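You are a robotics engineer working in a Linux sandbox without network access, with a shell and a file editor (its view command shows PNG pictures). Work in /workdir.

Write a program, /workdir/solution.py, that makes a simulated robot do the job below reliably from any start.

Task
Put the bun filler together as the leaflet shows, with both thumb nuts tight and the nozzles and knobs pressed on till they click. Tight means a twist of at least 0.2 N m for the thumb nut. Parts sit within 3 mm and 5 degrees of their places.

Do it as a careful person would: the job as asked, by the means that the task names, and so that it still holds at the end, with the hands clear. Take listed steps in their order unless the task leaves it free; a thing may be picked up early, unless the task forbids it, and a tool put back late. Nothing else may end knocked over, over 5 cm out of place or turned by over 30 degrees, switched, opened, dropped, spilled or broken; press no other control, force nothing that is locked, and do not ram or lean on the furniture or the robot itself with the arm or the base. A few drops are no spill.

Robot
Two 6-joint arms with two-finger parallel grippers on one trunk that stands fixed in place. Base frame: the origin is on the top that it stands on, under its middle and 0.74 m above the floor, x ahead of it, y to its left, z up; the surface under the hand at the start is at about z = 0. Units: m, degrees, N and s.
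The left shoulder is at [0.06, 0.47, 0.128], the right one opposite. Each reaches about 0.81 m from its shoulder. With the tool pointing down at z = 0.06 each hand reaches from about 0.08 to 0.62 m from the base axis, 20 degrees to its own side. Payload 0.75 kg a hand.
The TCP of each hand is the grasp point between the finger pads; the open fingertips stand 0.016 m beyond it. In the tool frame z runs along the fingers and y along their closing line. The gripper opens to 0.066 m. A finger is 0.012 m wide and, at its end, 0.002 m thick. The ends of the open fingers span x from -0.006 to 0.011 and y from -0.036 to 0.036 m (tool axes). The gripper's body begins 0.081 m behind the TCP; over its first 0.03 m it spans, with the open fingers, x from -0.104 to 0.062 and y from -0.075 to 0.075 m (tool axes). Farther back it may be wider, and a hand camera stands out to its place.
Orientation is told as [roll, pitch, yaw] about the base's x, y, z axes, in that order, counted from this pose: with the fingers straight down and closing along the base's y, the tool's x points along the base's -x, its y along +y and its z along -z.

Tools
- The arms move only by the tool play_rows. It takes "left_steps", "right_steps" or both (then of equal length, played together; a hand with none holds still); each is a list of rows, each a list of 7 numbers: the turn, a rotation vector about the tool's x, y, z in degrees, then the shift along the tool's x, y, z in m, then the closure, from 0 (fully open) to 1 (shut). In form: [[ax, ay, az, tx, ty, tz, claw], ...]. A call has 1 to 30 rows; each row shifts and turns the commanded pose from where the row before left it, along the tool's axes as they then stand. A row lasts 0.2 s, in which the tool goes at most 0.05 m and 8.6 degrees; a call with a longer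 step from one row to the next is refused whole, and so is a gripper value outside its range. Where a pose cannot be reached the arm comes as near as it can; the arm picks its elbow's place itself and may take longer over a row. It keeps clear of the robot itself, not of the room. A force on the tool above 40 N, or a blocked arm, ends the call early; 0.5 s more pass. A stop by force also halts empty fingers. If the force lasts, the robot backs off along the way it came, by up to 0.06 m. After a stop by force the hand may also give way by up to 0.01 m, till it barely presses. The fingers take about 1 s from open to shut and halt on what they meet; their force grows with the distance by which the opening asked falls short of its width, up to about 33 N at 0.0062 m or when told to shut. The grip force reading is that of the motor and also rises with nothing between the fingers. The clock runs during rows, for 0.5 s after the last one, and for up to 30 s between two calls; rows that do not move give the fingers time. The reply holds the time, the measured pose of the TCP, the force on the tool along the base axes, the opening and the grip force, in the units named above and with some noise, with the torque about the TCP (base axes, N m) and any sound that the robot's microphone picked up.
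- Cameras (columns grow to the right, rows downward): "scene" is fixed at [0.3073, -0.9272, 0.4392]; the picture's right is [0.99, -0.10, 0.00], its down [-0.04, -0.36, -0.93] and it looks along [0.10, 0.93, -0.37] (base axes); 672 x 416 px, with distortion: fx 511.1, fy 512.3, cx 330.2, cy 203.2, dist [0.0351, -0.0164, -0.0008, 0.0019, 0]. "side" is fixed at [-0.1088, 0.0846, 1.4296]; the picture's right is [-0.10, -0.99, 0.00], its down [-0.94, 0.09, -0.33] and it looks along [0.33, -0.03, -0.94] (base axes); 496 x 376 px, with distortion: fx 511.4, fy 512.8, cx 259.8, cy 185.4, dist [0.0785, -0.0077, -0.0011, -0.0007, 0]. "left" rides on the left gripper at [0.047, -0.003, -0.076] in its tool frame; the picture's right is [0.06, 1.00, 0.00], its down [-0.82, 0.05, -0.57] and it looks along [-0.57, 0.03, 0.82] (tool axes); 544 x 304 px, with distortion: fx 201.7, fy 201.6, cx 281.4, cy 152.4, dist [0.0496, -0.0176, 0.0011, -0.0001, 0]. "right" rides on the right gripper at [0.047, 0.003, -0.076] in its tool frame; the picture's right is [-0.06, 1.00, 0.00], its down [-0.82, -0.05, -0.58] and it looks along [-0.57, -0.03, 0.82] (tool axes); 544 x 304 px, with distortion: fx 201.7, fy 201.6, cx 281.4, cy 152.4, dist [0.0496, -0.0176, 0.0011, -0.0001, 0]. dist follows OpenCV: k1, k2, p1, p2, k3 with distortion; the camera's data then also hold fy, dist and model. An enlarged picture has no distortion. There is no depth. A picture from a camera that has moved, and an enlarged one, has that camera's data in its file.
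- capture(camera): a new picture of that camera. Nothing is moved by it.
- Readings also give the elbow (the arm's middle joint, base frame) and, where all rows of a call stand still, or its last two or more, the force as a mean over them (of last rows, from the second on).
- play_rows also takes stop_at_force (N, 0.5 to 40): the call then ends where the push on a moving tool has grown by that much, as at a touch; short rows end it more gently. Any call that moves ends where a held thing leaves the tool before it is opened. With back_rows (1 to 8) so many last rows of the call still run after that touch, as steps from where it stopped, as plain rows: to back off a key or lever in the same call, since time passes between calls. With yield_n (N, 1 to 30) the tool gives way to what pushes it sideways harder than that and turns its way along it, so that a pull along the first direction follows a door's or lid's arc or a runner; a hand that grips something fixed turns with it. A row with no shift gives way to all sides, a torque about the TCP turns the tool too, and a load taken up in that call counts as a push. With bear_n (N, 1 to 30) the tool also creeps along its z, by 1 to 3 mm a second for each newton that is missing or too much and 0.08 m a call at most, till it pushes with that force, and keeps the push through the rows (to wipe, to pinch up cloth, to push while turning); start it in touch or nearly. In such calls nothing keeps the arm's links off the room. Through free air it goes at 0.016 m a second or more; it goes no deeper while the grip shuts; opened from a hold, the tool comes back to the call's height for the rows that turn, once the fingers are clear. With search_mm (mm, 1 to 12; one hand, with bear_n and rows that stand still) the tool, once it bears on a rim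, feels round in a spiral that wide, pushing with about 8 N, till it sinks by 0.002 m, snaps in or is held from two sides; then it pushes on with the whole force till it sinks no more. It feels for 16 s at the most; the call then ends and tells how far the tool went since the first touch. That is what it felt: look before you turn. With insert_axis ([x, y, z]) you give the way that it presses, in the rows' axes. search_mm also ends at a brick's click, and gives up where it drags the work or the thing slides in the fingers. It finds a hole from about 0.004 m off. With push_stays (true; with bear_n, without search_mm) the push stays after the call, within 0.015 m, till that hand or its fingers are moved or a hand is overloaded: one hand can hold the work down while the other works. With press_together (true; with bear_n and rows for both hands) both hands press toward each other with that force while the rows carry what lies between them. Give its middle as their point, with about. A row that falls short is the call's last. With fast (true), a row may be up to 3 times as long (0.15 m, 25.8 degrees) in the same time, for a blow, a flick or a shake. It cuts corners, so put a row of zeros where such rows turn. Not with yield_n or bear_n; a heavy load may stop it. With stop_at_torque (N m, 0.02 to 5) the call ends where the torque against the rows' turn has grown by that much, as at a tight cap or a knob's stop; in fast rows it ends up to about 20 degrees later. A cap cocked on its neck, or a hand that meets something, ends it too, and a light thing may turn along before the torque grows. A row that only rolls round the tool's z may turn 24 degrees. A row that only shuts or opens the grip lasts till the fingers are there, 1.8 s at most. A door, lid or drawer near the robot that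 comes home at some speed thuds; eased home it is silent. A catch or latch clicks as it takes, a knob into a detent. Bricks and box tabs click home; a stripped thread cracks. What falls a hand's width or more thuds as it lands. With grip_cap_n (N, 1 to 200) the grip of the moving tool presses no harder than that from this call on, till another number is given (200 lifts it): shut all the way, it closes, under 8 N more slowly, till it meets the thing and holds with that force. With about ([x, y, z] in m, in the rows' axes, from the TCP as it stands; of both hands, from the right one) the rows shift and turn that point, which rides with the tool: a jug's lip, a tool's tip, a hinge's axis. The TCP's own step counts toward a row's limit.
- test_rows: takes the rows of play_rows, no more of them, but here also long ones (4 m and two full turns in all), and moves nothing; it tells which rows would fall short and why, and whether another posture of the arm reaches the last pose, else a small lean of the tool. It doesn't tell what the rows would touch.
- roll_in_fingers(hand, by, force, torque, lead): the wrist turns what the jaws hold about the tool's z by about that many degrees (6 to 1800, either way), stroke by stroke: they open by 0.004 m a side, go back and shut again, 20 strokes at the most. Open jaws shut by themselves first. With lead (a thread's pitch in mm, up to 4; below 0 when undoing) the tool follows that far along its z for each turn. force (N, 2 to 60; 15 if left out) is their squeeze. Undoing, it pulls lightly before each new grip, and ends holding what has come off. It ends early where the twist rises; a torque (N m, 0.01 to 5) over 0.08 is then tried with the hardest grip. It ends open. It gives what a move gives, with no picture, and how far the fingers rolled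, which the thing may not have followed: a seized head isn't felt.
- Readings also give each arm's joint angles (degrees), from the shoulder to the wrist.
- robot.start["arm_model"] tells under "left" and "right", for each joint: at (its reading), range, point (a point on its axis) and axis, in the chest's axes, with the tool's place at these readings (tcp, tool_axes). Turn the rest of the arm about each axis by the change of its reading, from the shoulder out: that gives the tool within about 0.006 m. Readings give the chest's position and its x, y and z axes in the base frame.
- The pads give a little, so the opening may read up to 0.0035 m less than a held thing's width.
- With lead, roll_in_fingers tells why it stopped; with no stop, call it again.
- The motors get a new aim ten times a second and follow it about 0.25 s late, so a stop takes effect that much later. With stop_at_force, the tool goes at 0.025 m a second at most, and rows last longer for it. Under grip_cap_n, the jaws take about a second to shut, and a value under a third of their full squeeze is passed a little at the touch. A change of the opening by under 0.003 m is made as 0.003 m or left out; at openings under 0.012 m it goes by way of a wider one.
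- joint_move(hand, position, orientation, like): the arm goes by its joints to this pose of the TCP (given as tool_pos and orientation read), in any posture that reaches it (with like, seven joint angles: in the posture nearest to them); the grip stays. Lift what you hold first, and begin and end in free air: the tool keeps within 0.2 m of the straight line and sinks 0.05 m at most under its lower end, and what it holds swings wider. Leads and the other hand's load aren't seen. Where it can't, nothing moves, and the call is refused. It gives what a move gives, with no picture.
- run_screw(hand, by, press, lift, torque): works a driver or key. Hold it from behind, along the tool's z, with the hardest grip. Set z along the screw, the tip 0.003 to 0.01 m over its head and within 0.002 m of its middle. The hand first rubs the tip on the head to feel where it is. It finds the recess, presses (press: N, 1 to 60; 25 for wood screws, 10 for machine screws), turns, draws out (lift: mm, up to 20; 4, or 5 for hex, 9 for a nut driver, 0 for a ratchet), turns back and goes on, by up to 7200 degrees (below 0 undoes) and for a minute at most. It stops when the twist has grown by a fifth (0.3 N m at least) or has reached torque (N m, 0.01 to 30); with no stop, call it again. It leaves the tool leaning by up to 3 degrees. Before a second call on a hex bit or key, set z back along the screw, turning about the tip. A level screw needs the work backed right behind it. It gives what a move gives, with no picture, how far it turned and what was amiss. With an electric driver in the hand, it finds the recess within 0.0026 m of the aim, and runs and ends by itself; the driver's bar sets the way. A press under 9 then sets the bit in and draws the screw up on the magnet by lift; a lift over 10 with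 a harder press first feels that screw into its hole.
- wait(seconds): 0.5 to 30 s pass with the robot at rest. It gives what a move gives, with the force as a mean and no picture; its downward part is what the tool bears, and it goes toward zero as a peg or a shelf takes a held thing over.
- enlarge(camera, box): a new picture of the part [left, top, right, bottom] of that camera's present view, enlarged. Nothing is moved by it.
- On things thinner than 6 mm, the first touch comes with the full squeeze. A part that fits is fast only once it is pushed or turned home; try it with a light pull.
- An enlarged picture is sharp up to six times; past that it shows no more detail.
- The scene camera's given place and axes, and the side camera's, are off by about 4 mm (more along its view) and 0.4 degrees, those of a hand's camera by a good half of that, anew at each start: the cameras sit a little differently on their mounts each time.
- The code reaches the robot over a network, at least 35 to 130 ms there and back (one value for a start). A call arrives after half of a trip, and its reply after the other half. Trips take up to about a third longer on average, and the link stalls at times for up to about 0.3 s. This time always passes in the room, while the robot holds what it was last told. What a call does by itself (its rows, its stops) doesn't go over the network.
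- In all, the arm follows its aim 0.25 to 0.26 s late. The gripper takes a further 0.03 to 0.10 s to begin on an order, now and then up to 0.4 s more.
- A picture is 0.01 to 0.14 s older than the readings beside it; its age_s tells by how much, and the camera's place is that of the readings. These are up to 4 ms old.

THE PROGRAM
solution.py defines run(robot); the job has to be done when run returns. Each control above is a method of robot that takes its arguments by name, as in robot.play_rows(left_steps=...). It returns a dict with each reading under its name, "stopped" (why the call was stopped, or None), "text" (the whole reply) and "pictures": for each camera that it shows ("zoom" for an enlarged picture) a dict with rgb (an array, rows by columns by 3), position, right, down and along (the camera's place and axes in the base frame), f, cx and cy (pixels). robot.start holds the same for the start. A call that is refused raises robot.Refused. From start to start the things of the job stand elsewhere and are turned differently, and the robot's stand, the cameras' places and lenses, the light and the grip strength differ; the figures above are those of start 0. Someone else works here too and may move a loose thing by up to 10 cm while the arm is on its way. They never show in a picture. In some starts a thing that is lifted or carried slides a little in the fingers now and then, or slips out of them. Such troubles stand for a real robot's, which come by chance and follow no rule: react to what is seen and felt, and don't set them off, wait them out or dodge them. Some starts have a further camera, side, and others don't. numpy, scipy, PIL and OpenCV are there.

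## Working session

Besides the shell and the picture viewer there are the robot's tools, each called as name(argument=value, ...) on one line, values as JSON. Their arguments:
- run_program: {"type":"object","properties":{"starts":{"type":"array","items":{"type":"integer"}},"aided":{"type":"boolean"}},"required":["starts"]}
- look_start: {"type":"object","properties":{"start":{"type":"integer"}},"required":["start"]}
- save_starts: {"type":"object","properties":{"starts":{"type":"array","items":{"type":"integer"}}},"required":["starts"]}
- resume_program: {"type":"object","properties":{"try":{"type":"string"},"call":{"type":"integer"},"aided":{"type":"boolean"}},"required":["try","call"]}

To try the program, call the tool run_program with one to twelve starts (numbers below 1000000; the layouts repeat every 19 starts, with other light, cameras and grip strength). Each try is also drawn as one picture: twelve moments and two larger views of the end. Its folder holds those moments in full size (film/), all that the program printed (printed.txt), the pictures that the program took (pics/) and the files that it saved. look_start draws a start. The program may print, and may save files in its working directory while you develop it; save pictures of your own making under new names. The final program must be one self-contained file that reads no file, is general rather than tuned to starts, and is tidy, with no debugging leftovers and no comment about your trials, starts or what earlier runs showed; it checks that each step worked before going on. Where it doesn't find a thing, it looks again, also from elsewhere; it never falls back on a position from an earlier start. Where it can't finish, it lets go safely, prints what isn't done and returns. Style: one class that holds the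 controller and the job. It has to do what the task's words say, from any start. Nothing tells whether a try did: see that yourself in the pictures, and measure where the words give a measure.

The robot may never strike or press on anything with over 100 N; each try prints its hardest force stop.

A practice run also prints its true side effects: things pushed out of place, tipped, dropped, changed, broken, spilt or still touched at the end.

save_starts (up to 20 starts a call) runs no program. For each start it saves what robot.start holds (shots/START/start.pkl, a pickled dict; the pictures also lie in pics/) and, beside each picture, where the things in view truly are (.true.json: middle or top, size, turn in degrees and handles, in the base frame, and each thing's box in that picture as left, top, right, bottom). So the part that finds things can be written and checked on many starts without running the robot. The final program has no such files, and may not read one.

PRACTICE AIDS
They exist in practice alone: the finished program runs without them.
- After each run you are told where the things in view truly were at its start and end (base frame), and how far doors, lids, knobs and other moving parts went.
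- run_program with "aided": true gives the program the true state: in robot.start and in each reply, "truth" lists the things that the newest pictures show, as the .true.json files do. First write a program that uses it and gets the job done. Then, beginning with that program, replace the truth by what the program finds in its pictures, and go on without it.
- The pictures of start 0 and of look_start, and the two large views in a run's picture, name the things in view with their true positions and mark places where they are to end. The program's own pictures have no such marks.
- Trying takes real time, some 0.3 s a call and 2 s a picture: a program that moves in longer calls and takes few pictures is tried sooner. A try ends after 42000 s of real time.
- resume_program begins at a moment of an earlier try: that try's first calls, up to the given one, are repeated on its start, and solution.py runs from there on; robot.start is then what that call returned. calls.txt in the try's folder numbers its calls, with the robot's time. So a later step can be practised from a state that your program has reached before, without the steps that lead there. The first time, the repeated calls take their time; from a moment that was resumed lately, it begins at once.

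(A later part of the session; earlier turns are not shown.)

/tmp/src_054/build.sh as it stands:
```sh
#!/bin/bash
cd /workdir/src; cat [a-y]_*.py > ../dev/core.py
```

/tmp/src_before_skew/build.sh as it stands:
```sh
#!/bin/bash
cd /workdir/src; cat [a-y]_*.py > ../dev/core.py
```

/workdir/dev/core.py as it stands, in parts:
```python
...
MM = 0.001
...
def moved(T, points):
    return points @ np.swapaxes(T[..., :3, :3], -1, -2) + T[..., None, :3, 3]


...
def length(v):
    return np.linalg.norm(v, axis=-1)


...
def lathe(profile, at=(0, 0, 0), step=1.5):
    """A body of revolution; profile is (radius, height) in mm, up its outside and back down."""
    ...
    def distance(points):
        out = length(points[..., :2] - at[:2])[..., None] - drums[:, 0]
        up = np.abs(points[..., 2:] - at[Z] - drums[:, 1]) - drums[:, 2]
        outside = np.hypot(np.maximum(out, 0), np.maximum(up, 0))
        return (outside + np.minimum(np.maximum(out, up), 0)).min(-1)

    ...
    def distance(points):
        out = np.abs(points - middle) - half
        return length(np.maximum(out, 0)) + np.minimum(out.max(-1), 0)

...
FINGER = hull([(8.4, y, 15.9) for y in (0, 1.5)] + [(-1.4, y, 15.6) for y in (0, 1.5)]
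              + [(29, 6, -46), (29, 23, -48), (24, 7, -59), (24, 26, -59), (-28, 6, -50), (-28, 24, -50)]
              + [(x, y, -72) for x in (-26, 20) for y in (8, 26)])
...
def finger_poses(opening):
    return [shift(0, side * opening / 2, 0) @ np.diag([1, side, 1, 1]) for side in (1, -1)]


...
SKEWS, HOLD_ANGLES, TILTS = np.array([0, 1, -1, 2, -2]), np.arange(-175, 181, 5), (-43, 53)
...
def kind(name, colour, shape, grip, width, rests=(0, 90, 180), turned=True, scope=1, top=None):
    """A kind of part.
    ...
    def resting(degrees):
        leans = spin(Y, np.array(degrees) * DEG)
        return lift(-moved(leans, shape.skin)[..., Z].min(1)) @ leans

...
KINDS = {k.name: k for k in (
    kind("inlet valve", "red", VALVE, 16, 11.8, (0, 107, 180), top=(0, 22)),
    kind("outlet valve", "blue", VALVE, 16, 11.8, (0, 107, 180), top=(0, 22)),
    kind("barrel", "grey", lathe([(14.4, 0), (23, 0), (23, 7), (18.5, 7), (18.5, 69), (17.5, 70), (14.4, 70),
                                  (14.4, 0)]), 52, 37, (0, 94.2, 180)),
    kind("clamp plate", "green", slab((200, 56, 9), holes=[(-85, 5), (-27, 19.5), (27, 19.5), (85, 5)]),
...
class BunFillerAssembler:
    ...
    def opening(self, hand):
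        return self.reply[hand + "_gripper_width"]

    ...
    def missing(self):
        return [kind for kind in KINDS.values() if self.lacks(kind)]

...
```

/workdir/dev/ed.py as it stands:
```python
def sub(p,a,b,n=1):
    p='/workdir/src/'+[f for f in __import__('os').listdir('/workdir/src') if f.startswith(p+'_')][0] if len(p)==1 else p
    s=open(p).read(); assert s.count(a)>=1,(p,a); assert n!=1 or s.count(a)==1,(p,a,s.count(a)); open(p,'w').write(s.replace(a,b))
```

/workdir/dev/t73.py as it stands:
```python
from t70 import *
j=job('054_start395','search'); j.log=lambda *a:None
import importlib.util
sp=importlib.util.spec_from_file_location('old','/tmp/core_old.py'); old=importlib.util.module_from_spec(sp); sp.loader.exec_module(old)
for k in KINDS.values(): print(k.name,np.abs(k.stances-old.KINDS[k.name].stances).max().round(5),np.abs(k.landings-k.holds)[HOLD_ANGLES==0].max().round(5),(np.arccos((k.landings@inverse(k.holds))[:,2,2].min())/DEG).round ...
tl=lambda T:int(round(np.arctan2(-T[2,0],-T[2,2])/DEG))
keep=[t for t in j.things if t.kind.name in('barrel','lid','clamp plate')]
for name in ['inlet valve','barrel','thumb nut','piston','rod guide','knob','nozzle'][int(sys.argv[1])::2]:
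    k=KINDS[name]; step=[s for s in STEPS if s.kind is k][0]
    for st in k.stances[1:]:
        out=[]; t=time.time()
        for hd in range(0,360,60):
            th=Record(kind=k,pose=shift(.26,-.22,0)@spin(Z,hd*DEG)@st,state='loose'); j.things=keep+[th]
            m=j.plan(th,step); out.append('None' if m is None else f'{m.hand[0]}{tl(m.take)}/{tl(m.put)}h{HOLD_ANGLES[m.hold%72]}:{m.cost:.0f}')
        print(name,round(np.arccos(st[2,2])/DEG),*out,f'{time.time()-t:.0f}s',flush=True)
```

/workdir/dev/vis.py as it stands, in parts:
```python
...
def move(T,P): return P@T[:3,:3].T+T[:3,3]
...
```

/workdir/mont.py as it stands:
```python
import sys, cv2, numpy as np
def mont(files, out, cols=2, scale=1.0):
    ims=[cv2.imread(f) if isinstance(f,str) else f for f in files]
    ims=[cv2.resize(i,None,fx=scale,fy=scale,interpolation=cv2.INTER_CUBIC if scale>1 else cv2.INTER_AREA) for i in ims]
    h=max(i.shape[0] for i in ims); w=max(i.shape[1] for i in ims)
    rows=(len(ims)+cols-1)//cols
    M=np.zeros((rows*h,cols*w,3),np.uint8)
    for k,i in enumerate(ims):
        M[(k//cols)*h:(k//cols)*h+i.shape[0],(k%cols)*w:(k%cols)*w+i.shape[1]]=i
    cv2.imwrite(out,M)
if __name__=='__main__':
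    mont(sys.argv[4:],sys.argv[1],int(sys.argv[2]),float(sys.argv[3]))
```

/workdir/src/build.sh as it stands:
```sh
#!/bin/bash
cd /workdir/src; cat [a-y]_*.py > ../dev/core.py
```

```bash
cd /workdir; d=runs/059_start578/dbg; python mont.py /tmp/m.png 3 0.8 $d/1117_locate_seek.jpg $d/1120_locate_seek.jpg $d/1126_measure_hold_fit.jpg $d/1133_locate_seek.jpg $d/1135_locate_seek.jpg $d/1139_measure_hold_fit.jpg runs/059_start575/dbg/0798_locate_seek.jpg runs/059_start572/dbg/0771_locate_seek.jpg runs/059_start572/dbg/0773_locate_seek.jpg;  ./lg 059 572 | awk -F'[][ ]' '$2>=738 && $2<=790' | grep "PLAN\|locate\|hold " | cut -c1-110
```

```text
[738 1104s] PLAN thumb nut [365. -401. 22.] right -40/50 cost 27.6 h140 to [280. 164. 14.] 1s
[741 1116s] locate seek q0.67 e198 [-0.2 -0.2 -0.9 0.1 0.2 0.]
[743 1118s] locate seek q0.57 e196 [-0.2 0.2 -0.4 0. 0.1 -0.]
[747 1123s] measure_hold fit q0.56 e194 [0.1 0.1 -0.2 0.3 0.9 -0.]
[747 1123s] measure_hold seek q0.55 e193 [0.1 0.1 -0.2 0.3 1.3 -0.]
[747 1123s] hold [2.4 0.1 13.3] axis [-39. -0.] w 26.20
[750 1132s] measure_hold fit q0.60 e203 [0.1 -0.1 -0.3 -0.4 -1.1 0.]
[750 1132s] measure_hold seek q0.60 e205 [0.1 -0.1 -0.4 -0.4 -1.3 -0.]
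[750 1132s] hold [2.4 0.1 12.9] axis [-40.1 0.1] w 26.20
[753 1138s] PLAN thumb nut [279. 164. 13.] left 25/-5 cost 12.4 h-65 to [255. -10. 8.] 1s
[757 1149s] locate seek q0.56 e212 [-0.3 -2.9 -0. 0.2 0.6 -0.]
[759 1150s] locate seek q0.58 e207 [-0.5 0.1 0. -0.2 0.6 -0.]
[763 1155s] measure_hold fit q0.58 e155 [0.1 0.1 -0.2 0.1 0.8 -0.]
[763 1155s] measure_hold seek q0.58 e155 [0.1 0.1 -0.2 0.1 0.8 -0.]
[763 1155s] hold [2.9 -0.1 11.9] axis [65.7 0.1] w 26.20
[765 1159s] measure_hold fit q0.51 e155 [0.1 0. 0. -0. -0.1 -0.]
[765 1159s] measure_hold seek q0.51 e155 [0.1 0. 0. -0.1 -0.1 -0.]
[765 1159s] hold [2.9 -0.1 11.9] axis [65.6 0.] w 26.20
[768 1164s] PLAN thumb nut [256. -9. 8.] left 45/-15 cost 9.0 h-15 to seat 1s
[771 1169s] locate seek q0.59 e146 [-0.7 1.4 -1.7 -0.8 -0.5 0.5]
[773 1171s] locate seek q0.45 e173 [-0.7 0.3 1. 0.2 0.2 -0.1]
[777 1176s] measure_hold fit q0.51 e152 [0. 0. 0.3 -0.1 2. -0.]
[777 1176s] measure_hold seek q0.51 e152 [-0.1 0. 0.4 -0.1 2.4 -0.]
[777 1176s] hold [2. -0. 11.7] axis [17.4 -0.1] w 26.20
[781 1185s] measure_hold fit q0.47 e307 [-1.5 -0. -0.8 -0.1 3.7 0.]
[781 1185s] measure_hold seek q0.49 e308 [-1.7 -0. -0.8 -0.1 4.4 0.]
[781 1185s] hold [1.3 -0. 12.4] axis [21.1 -0.2] w 26.20
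[788 1195s] measure_hold fit q0.45 e297 [-0.1 -0.1 0.7 -0.2 1.2 0.]
[788 1195s] measure_hold seek q0.46 e297 [-0.2 -0.1 0.8 -0.4 1.5 0.]
[788 1195s] hold [1.7 -0. 11.8] axis [22.3 -0.4] w 26.20
```

View /tmp/m.png

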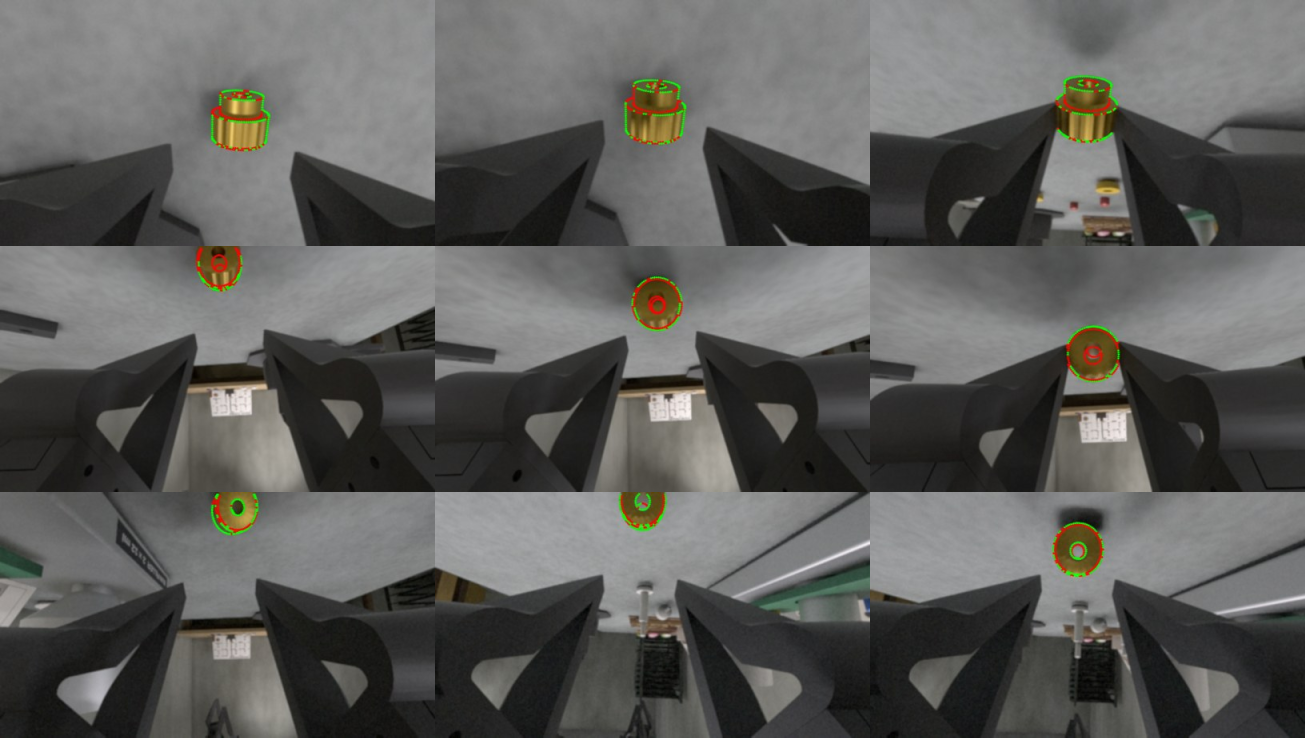

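```bash
cd /workdir; cat > /tmp/e.py <<'E'
from ed import sub
sub('b','''lathe([(0, 11), (4, 11), (4, 0), (10.4, 0), (10.4, 14.7), (7, 18), (0, 18)], step=1),
         9.5, 20.8, top=(0, 18)),''','''lathe([(0, 11), (4.3, 11), (4.3, 1.5), (5.8, 0), (10.4, 0), (10.4, 14.7), (7, 18), (0, 18)],
                              step=1), 9.5, 20.8, top=(0, 18)),''')
sub('b','''    hand cannot tilt far enough to stand it up, it lands leaning, by half of what would topple it.
''','''    hand cannot tilt far enough to stand it up, it lands leaning, by half of what would topple it.  A hold snags if
    the fingers would close on a wider piece of the part.
''')
sub('b','''                  holds=holds, landings=resting(sways) @ holds)''','''                  holds=holds, landings=resting(sways) @ holds,
                  snags=shape.distance(moved(holds @ finger_poses(width * MM)[0], FINGER.skin)).min(1) < -1.2 * MM)''')
sub('g','''        awkward = (awkward + 6 * (length((holds - kind.holds)[:, :3, Z]) > 0.01))[usable]
''','''        unsteady = landing and not np.isclose(place[Z, Z], (1, kind.stances[0, Z, Z])).any()
        leaning = length((holds - kind.holds)[:, :3, Z]) > 0.01
        awkward = (awkward + 6 * leaning + 4 * unsteady + 3 * kind.snags)[usable]
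''')
sub('h','''        if self.opening(hand) > kind.width + 3 * MM:
''','''        if self.opening(hand) > kind.width + 3 * MM and not kind.snags[move.hold % len(HOLD_ANGLES)]:
''')
sub('f','''        unlikely = 0.15 if self.last_seen is None else 0.04
''','''        unlikely = 0.15 if self.area is None else 0.04
''')
sub('f','''        guess, found = max(fits, key=lambda o: o[1].quality * o[1].extent ** 0.15 * (0.87 if o[0].stance else 1))
''','''        fallen = 0.87 if self.area is None else 0.98
        guess, found = max(fits, key=lambda o: o[1].quality * o[1].extent ** 0.15 * (fallen if o[0].stance else 1))
''')
sub('f','''        """Looks over the table, first where a part was last seen, until no part is missing."""''','''        """Looks over the table, first where a part was last seen, until no part is missing.

        The first search gives the area, and hardly expects a part to have fallen over; later ones do.
        """''')
E
PYTHONPATH=dev:$PYTHONPATH python /tmp/e.py && bash src/build.sh; awk 'length>120' dev/core.py
cd dev; python - <<'E'
from core import *
for k in KINDS.values(): print(k.name,HOLD_ANGLES[k.snags&(HOLD_ANGLES>=0)])
E
export OMP_NUM_THREADS=1 OPENBLAS_NUM_THREADS=1; (timeout 550 python t73.py 0 > /tmp/n0.txt & timeout 550 python t73.py 1 > /tmp/n1.txt; wait); tail -n +12 /tmp/n0.txt; tail -n +12 /tmp/n1.txt
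```

```text
inlet valve [100 105 110 115 120 125 130 135 140 145 150 155 160 165 170 175 180]
outlet valve [100 105 110 115 120 125 130 135 140 145 150 155 160 165 170 175 180]
barrel []
clamp plate []
thumb nut []
piston [150 155 160 165 170 175 180]
rod guide []
push bar []
knob []
nozzle [ 95 100 105 110 115 120 125 130 135 140 145 150 155 160 165 170 175 180]
lid [ 85  90  95 100 105 110 115 120 125 130 135 140 145 150 155 160 165 170
 175 180]
inlet valve 107 r47/-38h-60:26 r-36/48h70:28 r-37/48h70:24 r-37/48h70:24 r-37/48h70:28 r-37/48h70:24 3s
inlet valve 180 l50/-23h-130:41 l50/-23h-130:41 l50/-23h-130:41 l50/-23h-130:41 l50/-23h-130:41 l50/-23h-130:41 5s
thumb nut 60 r-20/40h40:9 r-20/40h40:9 r-20/40h40:9 r-20/40h40:9 r-25/35h35:11 r-20/40h40:9 2s
thumb nut 90 r-20/50h70:19 r-20/50h70:19 r-40/50h50:18 r-40/50h50:18 r20/-10h-70:20 r-40/50h50:18 4s
thumb nut 180 r-40/50h140:42 r-40/50h140:42 r-40/50h140:42 r-40/50h140:42 r-40/50h140:42 r-40/50h140:42 6s
rod guide 90 r-20/48h70:18 r-20/48h70:18 r-40/50h50:18 r-40/50h50:18 r-40/50h50:20 r-40/50h50:18 2s
rod guide 180 l50/-40h-130:41 l50/-40h-130:41 l50/-40h-130:41 l50/-40h-130:41 l50/-40h-130:41 l50/-40h-130:41 3s
nozzle 0 r5/5h5:2 r5/5h5:2 r5/5h5:2 r5/5h5:2 r5/5h5:2 r5/5h5:2 0s
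nozzle 110 r-20/0h90:22 r-20/0h90:22 r25/5h-85:22 r25/5h-85:21 r25/5h-85:21 r25/5h-85:21 3s
barrel 94 r-29/48h65:20 r-29/48h65:20 r-29/48h65:20 r-29/48h65:20 r-29/48h65:23 r-29/48h65:20 1s
barrel 180 l50/-36h-130:41 l50/-36h-130:41 l50/-36h-130:41 l50/-36h-130:41 l50/-36h-130:41 l50/-36h-130:41 2s
piston 98 r-37/52h60:29 r-37/52h60:29 l53/-37h-45:24 r-38/52h60:24 r-38/52h60:27 r-38/52h60:24 2s
knob 90 r-20/48h70:18 r-20/48h70:18 r-20/48h70:18 r-20/48h70:18 r-20/48h70:21 r-20/48h70:18 2s
knob 180 l50/-40h-130:41 l50/-40h-130:41 l50/-40h-130:41 l50/-40h-130:41 l50/-40h-130:41 l50/-40h-130:41 2s
```

```bash
cd /workdir && ls && wc -l dev/core.py src/*.py && cat src/build.sh && cat dev/traced_solution.py && cat solution.py && ls runs | tail -20
```

```text
__pycache__
dev
lg
mont.py
pics
runs
shots
sm
solution.py
src
start0
tx
v
  1882 dev/core.py
   350 src/a_geometry.py
   123 src/b_parts.py
   252 src/c_vision.py
   279 src/d_motion.py
   159 src/e_looking.py
   106 src/f_searching.py
   146 src/g_planning.py
   467 src/h_handling.py
  3764 total
#!/bin/bash
cd /workdir/src; cat [a-y]_*.py > ../dev/core.py
import sys; sys.path.insert(0,'/workdir/dev')
from harness import *
def run(robot): Traced(Tap(robot)).go()
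import sys; sys.path.insert(0,'/workdir/dev')
from dropper import *
def run(robot): Dropper(Tap(robot)).go()
054_start386
054_start387
054_start388
054_start389
054_start390
054_start391
054_start394
054_start395
054_start398
055_start382
056_start382
057_start395
058_start571
058_start574
058_start577
058_start580
059_start572
059_start575
059_start578
059_start583
```

```bash
cd /workdir && cat src/a_geometry.py src/b_parts.py
```

```text
"""Puts the bun filler together with two arms and their hand cameras.

Every part is a geometric model whose outline is fitted to the edges in a picture.  The filler's
base is the calibration target for the arms, and each part is lined up with its seat by measuring
both of them in the same picture.  Lengths are in metres unless a table says millimetres.
"""
import re
from types import SimpleNamespace as Record

import cv2
import numpy as np
from scipy.ndimage import distance_transform_edt
from scipy.sparse.csgraph import dijkstra
from scipy.spatial import ConvexHull
from scipy.spatial.transform import Rotation

MM = 0.001
DEG = np.pi / 180
X, Y, Z = range(3)
HANDS = ("left", "right")


# ---------------------------------------------------------------- poses (4 x 4, may be stacked)

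def pose(axes=np.eye(3), place=(0, 0, 0)):
    axes, place = np.asarray(axes, float), np.asarray(place, float)
    T = np.zeros(np.broadcast_shapes(axes.shape[:-2], place.shape[:-1]) + (4, 4))
    T[..., :3, :3], T[..., :3, 3], T[..., 3, 3] = axes, place, 1
    return T


def shift(x, y, z):
    return pose(place=np.stack(np.broadcast_arrays(x, y, z), -1))


def spin(axis, angle):
    i, j = (axis + 1) % 3, (axis + 2) % 3
    T = np.tile(np.eye(4), np.shape(angle) + (1, 1))
    T[..., i, i] = T[..., j, j] = np.cos(angle)
    T[..., j, i], T[..., i, j] = np.sin(angle), -np.sin(angle)
    return T


def inverse(T):
    axes = np.swapaxes(T[..., :3, :3], -1, -2)
    return pose(axes, -(axes @ T[..., :3, 3:])[..., 0])


def moved(T, points):
    return points @ np.swapaxes(T[..., :3, :3], -1, -2) + T[..., None, :3, 3]


def twist(x):
    """The pose of a shift and a rotation vector."""
    x = np.asarray(x, float)
    return pose(Rotation.from_rotvec(x[..., 3:]).as_matrix(), x[..., :3])


def untwist(T):
    return np.concatenate([T[..., :3, 3], Rotation.from_matrix(T[..., :3, :3]).as_rotvec()], -1)


def adjoint(T):
    """Carries a small twist from the frame T into the frame that T is given in."""
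    axes = T[:3, :3]
    return np.block([[axes, np.cross(T[:3, 3], axes.T).T], [np.zeros((3, 3)), axes]])


def doubt(millimetres, degrees, frame=np.eye(4)):
    """Covariance of a pose that is uncertain by so much along and about the axes of frame."""
    root = adjoint(frame) * np.r_[np.ones(3) * millimetres * MM, np.ones(3) * degrees * DEG]
    return root @ root.T


def length(v):
    return np.linalg.norm(v, axis=-1)


def unit(v):
    return v / np.maximum(length(v), 1e-12)[..., None]


def heading(T):
    return np.arctan2(T[Y, X], T[X, X])


def lift(height):
    return shift(0, 0, height)


def on_table(T):
    return shift(*T[:2, 3], 0) @ spin(Z, heading(T))


def grid(low, high, step):
    """Points on the table between two corners."""
    x, y = np.meshgrid(*(np.arange(a, b, step) for a, b in zip(low, high)))
    return np.c_[x.ravel(), y.ravel(), 0 * x.ravel()]


# ---------------------------------------------------------------- the arms

SHOULDER = {"left": np.array([0.06, 0.47, 0.128]), "right": np.array([0.06, -0.47, 0.128])}
UPPER_ARM, FOREARM, HAND_LENGTH, ELBOW_BEND = 0.30585, 0.3, 0.1997, 11.227 * DEG
JOINT_LOW = np.array([-150, -95, 22, -110, 12, -168]) * DEG
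JOINT_HIGH = np.array([150, 66, 168, 110, 121, 168]) * DEG
JOINT_STIFFNESS = np.array([130, 265, 227, 50, 45, 15])
DOWN = spin(Y, np.pi)


def arm_frames(hand, q):
    """The elbow, the wrist and the tool at these joint angles."""
    q = np.moveaxis(np.asarray(q), -1, 0)
    elbow = (pose(place=SHOULDER[hand]) @ spin(Z, q[0]) @ spin(Y, q[1] + ELBOW_BEND)
             @ shift(0, 0, UPPER_ARM) @ spin(Y, q[2] - ELBOW_BEND))
    wrist = elbow @ shift(0, 0, FOREARM) @ spin(Z, q[3]) @ spin(Y, q[4])
    return elbow, wrist, wrist @ spin(Z, q[5]) @ shift(0, 0, HAND_LENGTH)


def tool_at(hand, q):
    return arm_frames(hand, q)[2]


def joints_for(hand, T):
    """Joint angles for a tool pose; out of reach, those of the stretched arm."""
    w = T[..., :3, 3] - T[..., :3, Z] * HAND_LENGTH - SHOULDER[hand]
    waist = np.arctan2(w[..., Y], w[..., X])
    cosine = ((w * w).sum(-1) - UPPER_ARM ** 2 - FOREARM ** 2) / (2 * UPPER_ARM * FOREARM)
    bend = np.arccos(np.clip(cosine, -1, 1))
    lean = (np.arctan2(length(w[..., :2]), w[..., Z])
            - np.arctan2(FOREARM * np.sin(bend), UPPER_ARM + FOREARM * np.cos(bend)))
    M = spin(Y, -lean - bend) @ spin(Z, -waist) @ T
    return np.stack([waist, lean - ELBOW_BEND, bend + ELBOW_BEND,
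                     np.arctan2(M[..., Y, Z], M[..., X, Z]), np.arccos(np.clip(M[..., Z, Z], -1, 1)),
                     np.arctan2(M[..., Z, Y], -M[..., Z, X])], -1)


def joint_room(q):
    """How far the tightest joint is from the end of its usable range."""
    return np.minimum(q - JOINT_LOW, JOINT_HIGH - q).min(-1)


def joint_travel(change):
    """About how far, in metres, a change of the joint angles moves the arm."""
    return (np.abs(change) * (0.6, 0.6, 0.4, 0.2, 0.2, 0.1)).max(-1)


def stretch(q):
    """A cost for a nearly straight elbow, with which the tool is hard to place."""
    return (np.maximum(62 - q[..., 2] / DEG, 0) / 18) ** 2


def crowding(hand, T):
    """A cost for a low hand so near its own shoulder that the robot may refuse to take it there."""
    spine = moved(T, np.array([(0, 0, -0.05), (0, 0, -0.14)])) - SHOULDER[hand]
    return (np.maximum(0.178 - length(spine[..., :2]).min(-1), 0) / 0.008) ** 2


def joint_lag(hand, q, direction):
    """How far gravity and friction leave each joint from its command after it moved that way."""
    wrist = arm_frames(hand, q)[1]
    reach = length(wrist[..., :2, 3] - SHOULDER[hand][:2])[..., None]
    sag = np.array([0, 0, 0.15, 0, 0, 0]) + reach * np.array([0, 2.1, 0, 0, 0, 0])
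    friction = np.array([0.09, 0.3, 0.36, 0.15, 0.22, 0.13]) + reach * np.array([0, 1.65, 0, 0, 0, 0])
    return (sag - friction * direction) * DEG


def joint_give(hand, q, point):
    """How far each joint's command has to run ahead for the tool's point to push down with 1 N."""
    heights = tool_at(hand, q + 1e-4 * np.eye(7, 6))[:, Z] @ np.r_[point, 1]
    return (heights[6] - heights[:6]) / 1e-4 / JOINT_STIFFNESS


# ---------------------------------------------------------------- shapes
#
# A shape has edges(eye) -> points, tangents, normals and weights of the edges that show from the
# eye; hides(eye, points); distance(points); and skin, points spread over its surface.

def solid(skin, **methods):
    box = np.stack(np.meshgrid(*np.c_[skin.min(0), skin.max(0)]), -1).reshape(-1, 3)
    return Record(skin=skin, box=box, **methods)


def lathe(profile, at=(0, 0, 0), step=1.5):
    """A body of revolution; profile is (radius, height) in mm, up its outside and back down."""
    at, rz, step = np.array(at) * MM, np.array(profile, float) * MM, step * MM
    run = np.diff(rz, axis=0)
    size = length(run)
    normal = np.c_[run[:, 1], -run[:, 0]] / size[:, None]
    closed = np.allclose(rz[0], rz[-1])
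    radius, low, high = rz[:, 0].max(), rz[:, 1].min(), rz[:, 1].max()

    def circle(r, z, count):
        angle = (np.arange(count) + 0.37) * 2 * np.pi / count
        return np.c_[r * np.cos(angle), r * np.sin(angle), np.full(count, z)]

    rims = []
    for i, (r, z) in enumerate(rz[:-1] if closed else rz):
        a, b = (i - 1) % len(run) if closed else max(i - 1, 0), min(i, len(run) - 1)
        if r > 0:
            count = int(np.clip(2 * np.pi * r / step, 16, 90))
            sharp = min(size[a], size[b]) > 1.6 * MM and (a == b or normal[a] @ normal[b] < 0.9)
            convex = a != b and normal[a, 0] * normal[b, 1] > normal[a, 1] * normal[b, 0]
            rims.append((circle(r, z, count), np.cross((0, 0, 1), circle(1, 0, count)),
                         circle(*normal[a], count), circle(*normal[b], count),
                         np.full(count, 0.6 * sharp), np.full(count, 1.0 * convex)))
    rim, tangent, before, after, crease, ridge = map(np.concatenate, zip(*rims))
    walls = np.flatnonzero((normal[:, 0] > 0.2) & (size > 2 * MM))
    side = np.concatenate([np.linspace(0, 1, n, endpoint=False) + 0.5 / n + i
                           for i in walls for n in [int(np.clip(size[i] / step, 2, 30))]])
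    side_normal = normal[side.astype(int)]
    side = rz[side.astype(int)] + run[side.astype(int)] * (side % 1)[:, None]
    drums = np.array([(rz[i:i + 2, 0].max(), rz[i:i + 2, 1].mean(), run[i, 1] / 2)
                      for i in np.flatnonzero(run[:, 1] > 1.1 * MM)])

    def edges(eye):
        eye = eye - at
        one, other = ((eye - rim) * before).sum(1) > 0, ((eye - rim) * after).sum(1) > 0
        found = [(rim, tangent, unit(before + after), np.where(one & other, crease, ridge * (one | other)))]
        (r, z), (nr, nz) = side.T, side_normal.T
        cosine = (r - nz * (eye[Z] - z) / nr) / (length(eye[:2]) + 1e-9)
        for sign in (1, -1):
            angle = np.arctan2(eye[Y], eye[X]) + sign * np.arccos(np.clip(cosine, -1, 1))
            c, s = np.cos(angle), np.sin(angle)
            found.append((np.c_[r * c, r * s, z], np.c_[-nz * c, -nz * s, nr],
                          np.c_[nr * c, nr * s, nz], 1.0 * (np.abs(cosine) < 1)))
        points, *rest = map(np.concatenate, zip(*found))
        return points + at, *rest

    def hides(eye, points):
        rays, eye = points - eye, eye - at
        middle = np.array([0, 0, (low + high) / 2]) - eye
        nearest = rays * np.clip(rays @ middle / (rays * rays).sum(1), 0, 1)[:, None]
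        hidden = length(nearest - middle) < np.hypot(radius, (high - low) / 2) + MM
        rays = rays[hidden]
        (r0, z0), dr, dz = rz[:-1].T, run[:, 0], np.where(run[:, 1] == 0, 1e-6, run[:, 1])
        m0, m1 = r0 * dz + dr * (eye[Z] - z0), dr * rays[:, 2:]
        a = dz ** 2 * (rays[:, :2] ** 2).sum(1)[:, None] - m1 * m1 + 1e-30
        b = dz ** 2 * (rays[:, :2] @ eye[:2])[:, None] - m0 * m1
        square = b * b - a * (dz ** 2 * (eye[:2] @ eye[:2]) - m0 * m0)
        t = (np.sqrt(np.maximum(square, 0)) * np.array([-1, 1])[:, None, None] - b) / a
        u = (eye[Z] + t * rays[:, 2:] - z0) / dz
        hidden[hidden] = ((square >= 0) & (t > 0) & (t < 1) & (u >= 0) & (u <= 1)).any((0, 2))
        return hidden

    def distance(points):
        out = length(points[..., :2] - at[:2])[..., None] - drums[:, 0]
        up = np.abs(points[..., 2:] - at[Z] - drums[:, 1]) - drums[:, 2]
        outside = np.hypot(np.maximum(out, 0), np.maximum(up, 0))
        return (outside + np.minimum(np.maximum(out, up), 0)).min(-1)

    pitch = 3 * step
    skin = [circle(r, z, max(int(2 * np.pi * r / pitch), 6)) for i in range(len(run))
            for n in [int(size[i] / pitch) + 1] for r, z in rz[i] + run[i] * (np.arange(n)[:, None] + 0.5) / n]
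    return solid(np.vstack(skin) + at, edges=edges, hides=hides, distance=distance)


def slab(size, at=(0, 0, 0), holes=(), step=2.5, rounding=0):
    """A box standing on at, with upright holes (x, radius) along its middle; all in mm."""
    half, holes, rounding = np.array(size) * MM / 2, np.array(holes).reshape(-1, 2) * MM, rounding * MM
    middle, axes = np.array(at) * MM + (0, 0, half[Z]), np.eye(3)
    lines = []
    for i, j, k in ((X, Y, Z), (Y, Z, X), (Z, X, Y)):
        count = int(np.clip(size[i] / step, 2, 90))
        along = axes[i] * half[i] * (2 * np.arange(count)[:, None] + 1 - count) / count
        for a in (axes[j], -axes[j]):
            for b in (axes[k], -axes[k]):
                lines.append(np.broadcast_arrays(along + (a + b) * half, axes[i], a, b))
    for x, r in holes:
        angle = np.linspace(0, 2 * np.pi, int(np.clip(4 * r / MM, 16, 60)), endpoint=False)
        out = np.c_[np.cos(angle), np.sin(angle), 0 * angle]
        for b in (axes[Z], -axes[Z]):
            lines.append(np.broadcast_arrays(r * out + b * half + (x, 0, 0), np.cross(b, out), -out, b))
    rim, tangent, before, after = map(np.concatenate, zip(*lines))
    rim = rim + middle

    def edges(eye):
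        one, other = ((eye - rim) * before).sum(1), ((eye - rim) * after).sum(1)
        both = (one > 0) & (other > 0)
        grazing = np.abs(other)[:, None] * before + np.abs(one)[:, None] * after
        normal = unit(np.where(both[:, None], before + after, grazing))
        weight = np.where(both, 0.12 if rounding else 0.4, (one > 0) | (other > 0))
        return rim + rounding * (normal - before - after), tangent, normal, weight

    def hides(eye, points):
        rays, eye, core = points - eye + 1e-12, eye - middle, half - rounding / 3
        a, b = (-core - eye) / rays, (core - eye) / rays
        enter, leave = np.minimum(a, b).max(1), np.minimum(np.maximum(a, b).min(1), 1)
        hidden = (enter < leave) & (leave > 0)
        for x, r in holes:
            hidden &= np.any([length(eye[:2] + t[:, None] * rays[:, :2] - (x, 0)) > r for t in (enter, leave)], 0)
        return hidden

    def distance(points):
        out = np.abs(points - middle) - half
        return length(np.maximum(out, 0)) + np.minimum(out.max(-1), 0)

    grid = [np.linspace(-h, h, int(h / step / MM / 1.5) + 2) for h in half]
    skin = np.stack(np.meshgrid(*grid), -1).reshape(-1, 3)
    keep = np.isclose(np.abs(skin), half).any(1)
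    for x, r in holes:
        keep &= length(skin[:, :2] - (x, 0)) > r
    return solid(skin[keep] + middle, edges=edges, hides=hides, distance=distance)


def hull(corners, margin=1.0):
    """A convex body (mm) that only hides things and takes up room."""
    corners = np.array(corners, float) * MM
    body = ConvexHull(corners)
    planes = np.unique(body.equations.round(6), axis=0)
    normal, offset = planes[:, :3], planes[:, 3]

    def hides(eye, points):
        slope, gap = (points - eye) @ normal.T + 1e-12, margin * MM - offset - normal @ eye
        enter = np.where(slope < 0, gap / slope, 0).max(1)
        return enter < np.where(slope > 0, gap / slope, 1).min(1).clip(max=1)

    def distance(points):
        return (points @ normal.T + offset).max(-1)

    weights = np.array([(i, j, 24 - i - j) for i in range(25) for j in range(25 - i)]) / 24
    cloud = np.vstack([corners[body.vertices], (weights @ corners[body.simplices]).reshape(-1, 3)])
    skin = []
    while len(cloud):
        skin.append(cloud[0])
        cloud = cloud[length(cloud - cloud[0]) > 3 * MM + 0.08 * length(cloud[0])]
    return solid(np.array(skin), hides=hides, distance=distance)


def placed(shape, T):
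    """A shape as one of several that are fitted to a picture together."""
    back, axes = inverse(T), T[:3, :3].T

    def edges(eye):
        points, tangents, normals, weights = shape.edges(moved(back, eye[None])[0])
        return moved(T, points), tangents @ axes, normals @ axes, weights

    def hides(eye, points):
        return shape.hides(moved(back, eye[None])[0], moved(back, points))

    return Record(edges=edges, hides=hides)


def wires(*lines):
    """Straight edges (mm) that always show."""
    ends = np.array(lines) * MM
    run = ends[:, 1] - ends[:, 0]
    points = (ends[:, 0] + run * np.linspace(0.1, 0.9, 14)[:, None, None]).reshape(-1, 3)
    found = points, np.tile(unit(run), (14, 1)), 0 * points, np.ones(len(points))
    return Record(edges=lambda eye: found, hides=lambda eye, points: np.zeros(len(points), bool))


# ---------------------------------------------------------------- the gripper (tool frame, mm)

FULL_OPENING = 0.066
GRIP = shift(3.3 * MM, 0, 12 * MM)
FINGER = hull([(8.4, y, 15.9) for y in (0, 1.5)] + [(-1.4, y, 15.6) for y in (0, 1.5)]
              + [(29, 6, -46), (29, 23, -48), (24, 7, -59), (24, 26, -59), (-28, 6, -50), (-28, 24, -50)]
              + [(x, y, -72) for x in (-26, 20) for y in (8, 26)])
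OPEN_FINGERTIPS = [wires(*[[(x, side * (33 + y), z) for x, y, z in line] for side in (1, -1) for line in (
    ((8.4, 0, 15.9), (-1.4, 0, 15.6)), ((-1.4, 0, 15.6), (-8.97, 1.9, -8)), ((8.4, 2.18, 15.9), (13.89, 10, -8)))])]
GRIPPER_BODY = np.vstack([hull([(x, side * y, z) for x, y, z in half for side in (1, -1)]).skin for half in (
    [(way * x, y, z) for x, y, z in ((18, 75, -75), (20, 75, -100), (32, 35, -100)) for way in (1, -1)],
    [(x, 10, z) for x in (32, 63) for z in (-68, -95)],
    [(x, 23, z) for x, z in ((-32, -101), (-93, -89), (-106, -112), (-62, -135), (-32, -130))],
    [(x, 32, z) for x in (-32, 32) for z in (-100, -215)])])
STANDS = ([lathe([(115, 0), (115, 25), (75, 25), (75, 190), (0, 190)], (60, y, 0), 9) for y in (470, -470)]
          + [lathe([(48, 0), (48, 160), (60, 160), (60, 240), (75, 240), (75, 330), (0, 330)], step=9)])


def finger_poses(opening):
    return [shift(0, side * opening / 2, 0) @ np.diag([1, side, 1, 1]) for side in (1, -1)]


def hand_points(opening):
    return np.vstack([moved(T, FINGER.skin) for T in finger_poses(opening)] + [GRIPPER_BODY])


# ---------------------------------------------------------------- the filler (mm)

DECK = 36
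INLETS = [(34, 17.5), (88, 17.5)]
OUTLETS = [(34, -38.5), (88, -38.5)]
STUDS = [(-24, 17.5), (146, 17.5)]
HOPPER = (-111.4, 5.4)
BASE = ([slab((328, 123.1, 32), (0.2, 0, 4), step=4, rounding=1.5)]
        + [lathe([(13.2, 0), (13.2, 7.2), (11.25, 7.2), (11.25, 0)], (*at, DECK)) for at in INLETS + OUTLETS]
        + [lathe([(11.45, 0), (11.45, 7.2), (3.6, 7.2), (3.6, 31), (2.9, 32), (0, 32)], (*at, DECK)) for at in STUDS]
        + [lathe([(20, 0), (20, 8), (49.7, 40), (49.7, 115.2), (47.4, 115.2), (47.4, 42), (0, 8)],
                 (*HOPPER, DECK), step=3)])
BASE_FEATURES = np.array([(x, y, DECK) for x in (-40, 165) for y in (-62, 62)]) * MM

TABLE = (0.03, -0.56), (0.72, 0.58)
BASE_PLACES, LEAFLET_PLACES = ((0.26, -0.22), (0.54, 0.26)), ((0.42, -0.3), (0.7, 0.3))
ELBOW_ROOM, FINGER_ROOM, CLUTTER_HEIGHT = 0.12, 0.008, 0.11
SKEWS, HOLD_ANGLES, TILTS = np.array([0, 1, -1, 2, -2]), np.arange(-175, 181, 5), (-43, 53)
LEAFLET_LEAN = spin(Y, -60 * DEG)
LEAFLET_BOARD = [slab((300, 420, 3), (150, 0, -3), step=6)]
LEAFLET_ROOM = [hull([(x, y, z) for x, z in ((0, 0), (150, 262), (188, 0)) for y in (-212, 212)], 4)]


def kind(name, colour, shape, grip, width, rests=(0, 90, 180), turned=True, scope=1, top=None):
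    """A kind of part.

    It is gripped grip mm above its foot, where it is width mm wide.  It can rest on a table with its
    axis leaning by so many degrees, the likeliest first.  A scope over 1 asks for a less enlarged picture.  A part
    that may sit tight has a top: the opening and the height at which fingertips can press on it.  Where room is
    short it is taken askew: a round part aslant, which the pads put right, a long one off its middle.  Where the
    hand cannot tilt far enough to stand it up, it lands leaning, by half of what would topple it.  A hold snags if
    the fingers would close on a wider piece of the part.
    """
    def resting(degrees):
        leans = spin(Y, np.array(degrees) * DEG)
        return lift(-moved(leans, shape.skin)[..., Z].min(1)) @ leans

    middle, stances = shape.box.mean(0), resting(rests)
    slants = lift(grip * MM) @ spin(X, SKEWS * 8 * DEG) @ lift(-grip * MM)
    holds = lift(grip * MM) @ spin(Y, -HOLD_ANGLES * DEG) @ DOWN @ inverse(GRIP)
    sway = turned * min(np.arctan2(shape.skin[shape.skin[:, Z] < MM, X].max(), 0.9 * middle[Z]) / DEG / 2, 22)
    sways = (HOLD_ANGLES - HOLD_ANGLES.clip(-35, 45)).clip(-sway, sway) * (HOLD_ANGLES != HOLD_ANGLES.clip(*TILTS))
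    return Record(name=name, colour=colour, shapes=[shape], skin=shape.skin, grip=grip * MM, width=width * MM,
                  turned=turned, height=2 * middle[Z], frame=middle + (shape.box - middle) * scope,
                  top=top and np.array(top) * MM, skews=slants if turned else shift(SKEWS * 17 * MM, 0, 0),
                  stances=pose(place=-moved(stances, middle[None])[:, 0] * (1, 1, 0)) @ stances,
                  holds=holds, landings=resting(sways) @ holds,
                  snags=shape.distance(moved(holds @ finger_poses(width * MM)[0], FINGER.skin)).min(1) < -1.2 * MM)


VALVE = lathe([(0, 0), (9.4, 0), (9.9, 0.5), (9.9, 8), (5.9, 8), (5.9, 21), (4.9, 22), (0, 22)], step=1)
KINDS = {k.name: k for k in (
    kind("inlet valve", "red", VALVE, 16, 11.8, (0, 107, 180), top=(0, 22)),
    kind("outlet valve", "blue", VALVE, 16, 11.8, (0, 107, 180), top=(0, 22)),
    kind("barrel", "grey", lathe([(14.4, 0), (23, 0), (23, 7), (18.5, 7), (18.5, 69), (17.5, 70), (14.4, 70),
                                  (14.4, 0)]), 52, 37, (0, 94.2, 180)),
    kind("clamp plate", "green", slab((200, 56, 9), holes=[(-85, 5), (-27, 19.5), (27, 19.5), (85, 5)]),
         6.5, 56, (0,), turned=False),
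    kind("thumb nut", "yellow", lathe([(4.25, 0), (10, 0), (10, 8.3), (13.6, 8.3), (13.6, 20.7), (12.5, 22),
                                       (4.25, 22), (4.25, 0)], step=1), 16, 27.6, (0, 60, 90, 180), scope=3),
    kind("piston", "grey", lathe([(0, 0), (13.9, 0), (13.9, 12.5), (7, 12.5), (7, 63.5), (4, 63.5), (4, 87),
                                  (3, 88), (0, 88)]), 55, 14, (0, 97.6), top=(0, 88)),
    kind("rod guide", "yellow", lathe([(7.5, 0), (13.7, 0), (13.7, 6), (18.4, 6), (18.4, 16), (7.5, 16),
                                       (7.5, 0)]), 12, 36.8, top=(23, 16)),
    kind("push bar", "black", slab((100, 26, 14), holes=[(-27, 5), (27, 5)]), 8, 26, (0,), turned=False),
    kind("knob", "red", lathe([(0, 11), (4.3, 11), (4.3, 1.5), (5.8, 0), (10.4, 0), (10.4, 14.7), (7, 18), (0, 18)],
                              step=1), 9.5, 20.8, top=(0, 18)),
    kind("nozzle", "grey", lathe([(0, 24), (14.3, 24), (14.3, 0), (17.9, 0), (17.9, 27), (5.9, 35), (3.4, 35),
                                  (2.9, 68), (0, 68)]), 46, 6.5, (90, 0, 110.3), top=(14, 34)),
    kind("lid", "grey", lathe([(0, 0), (47, 0), (47, 7.5), (52, 7.5), (52, 11), (10.5, 11), (11.9, 33.6),
                               (10, 36), (0, 36)], step=2.5), 23, 22.6, (0,), top=(0, 36)),
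)}


def steps(name, places, height, gate, over=0, finish="set", mate=None):
    """Steps of the leaflet, in mm above the table: the part's foot ends at height, has a narrow
    fit to find at gate and has to be brought in above over.  The mate is the part that it meets."""
    return [Record(kind=KINDS[name], seat=shift(x * MM, y * MM, height * MM), finish=finish, mate=mate,
                   gate=(gate - height) * MM, over=(max(over, gate) - height) * MM) for x, y in places]


MIDDLE = [tuple(np.mean(INLETS, 0))]
STEPS = (steps("inlet valve", INLETS, DECK, 44) + steps("outlet valve", OUTLETS, DECK, 44)
         + steps("barrel", INLETS, DECK, 44, 58)
         + steps("clamp plate", MIDDLE, 43, 106, mate="barrel")
         + steps("thumb nut", STUDS, 52, 68, finish="screw")
         + steps("piston", INLETS, 64, 106, mate="barrel")
         + steps("rod guide", INLETS, 100, 127.5, 152, mate="piston")
         + steps("push bar", MIDDLE, 127.5, 152, mate="piston")
         + steps("knob", INLETS, 142.5, 152, finish="click", mate="piston")
         + steps("nozzle", OUTLETS, DECK, 44, 58, finish="click")
         + steps("lid", [HOPPER], 143.5, 151))
THREAD_PITCH, THREAD_LENGTH, LAST_TURNS, TIGHT = 1.25 * MM, 8 * MM, 2.8 * MM, 0.25
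NUT_OPENING = KINDS["thumb nut"].width + 7 * MM
CATCH_HEIGHT, ATTEMPTS = 3 * MM, 14
```

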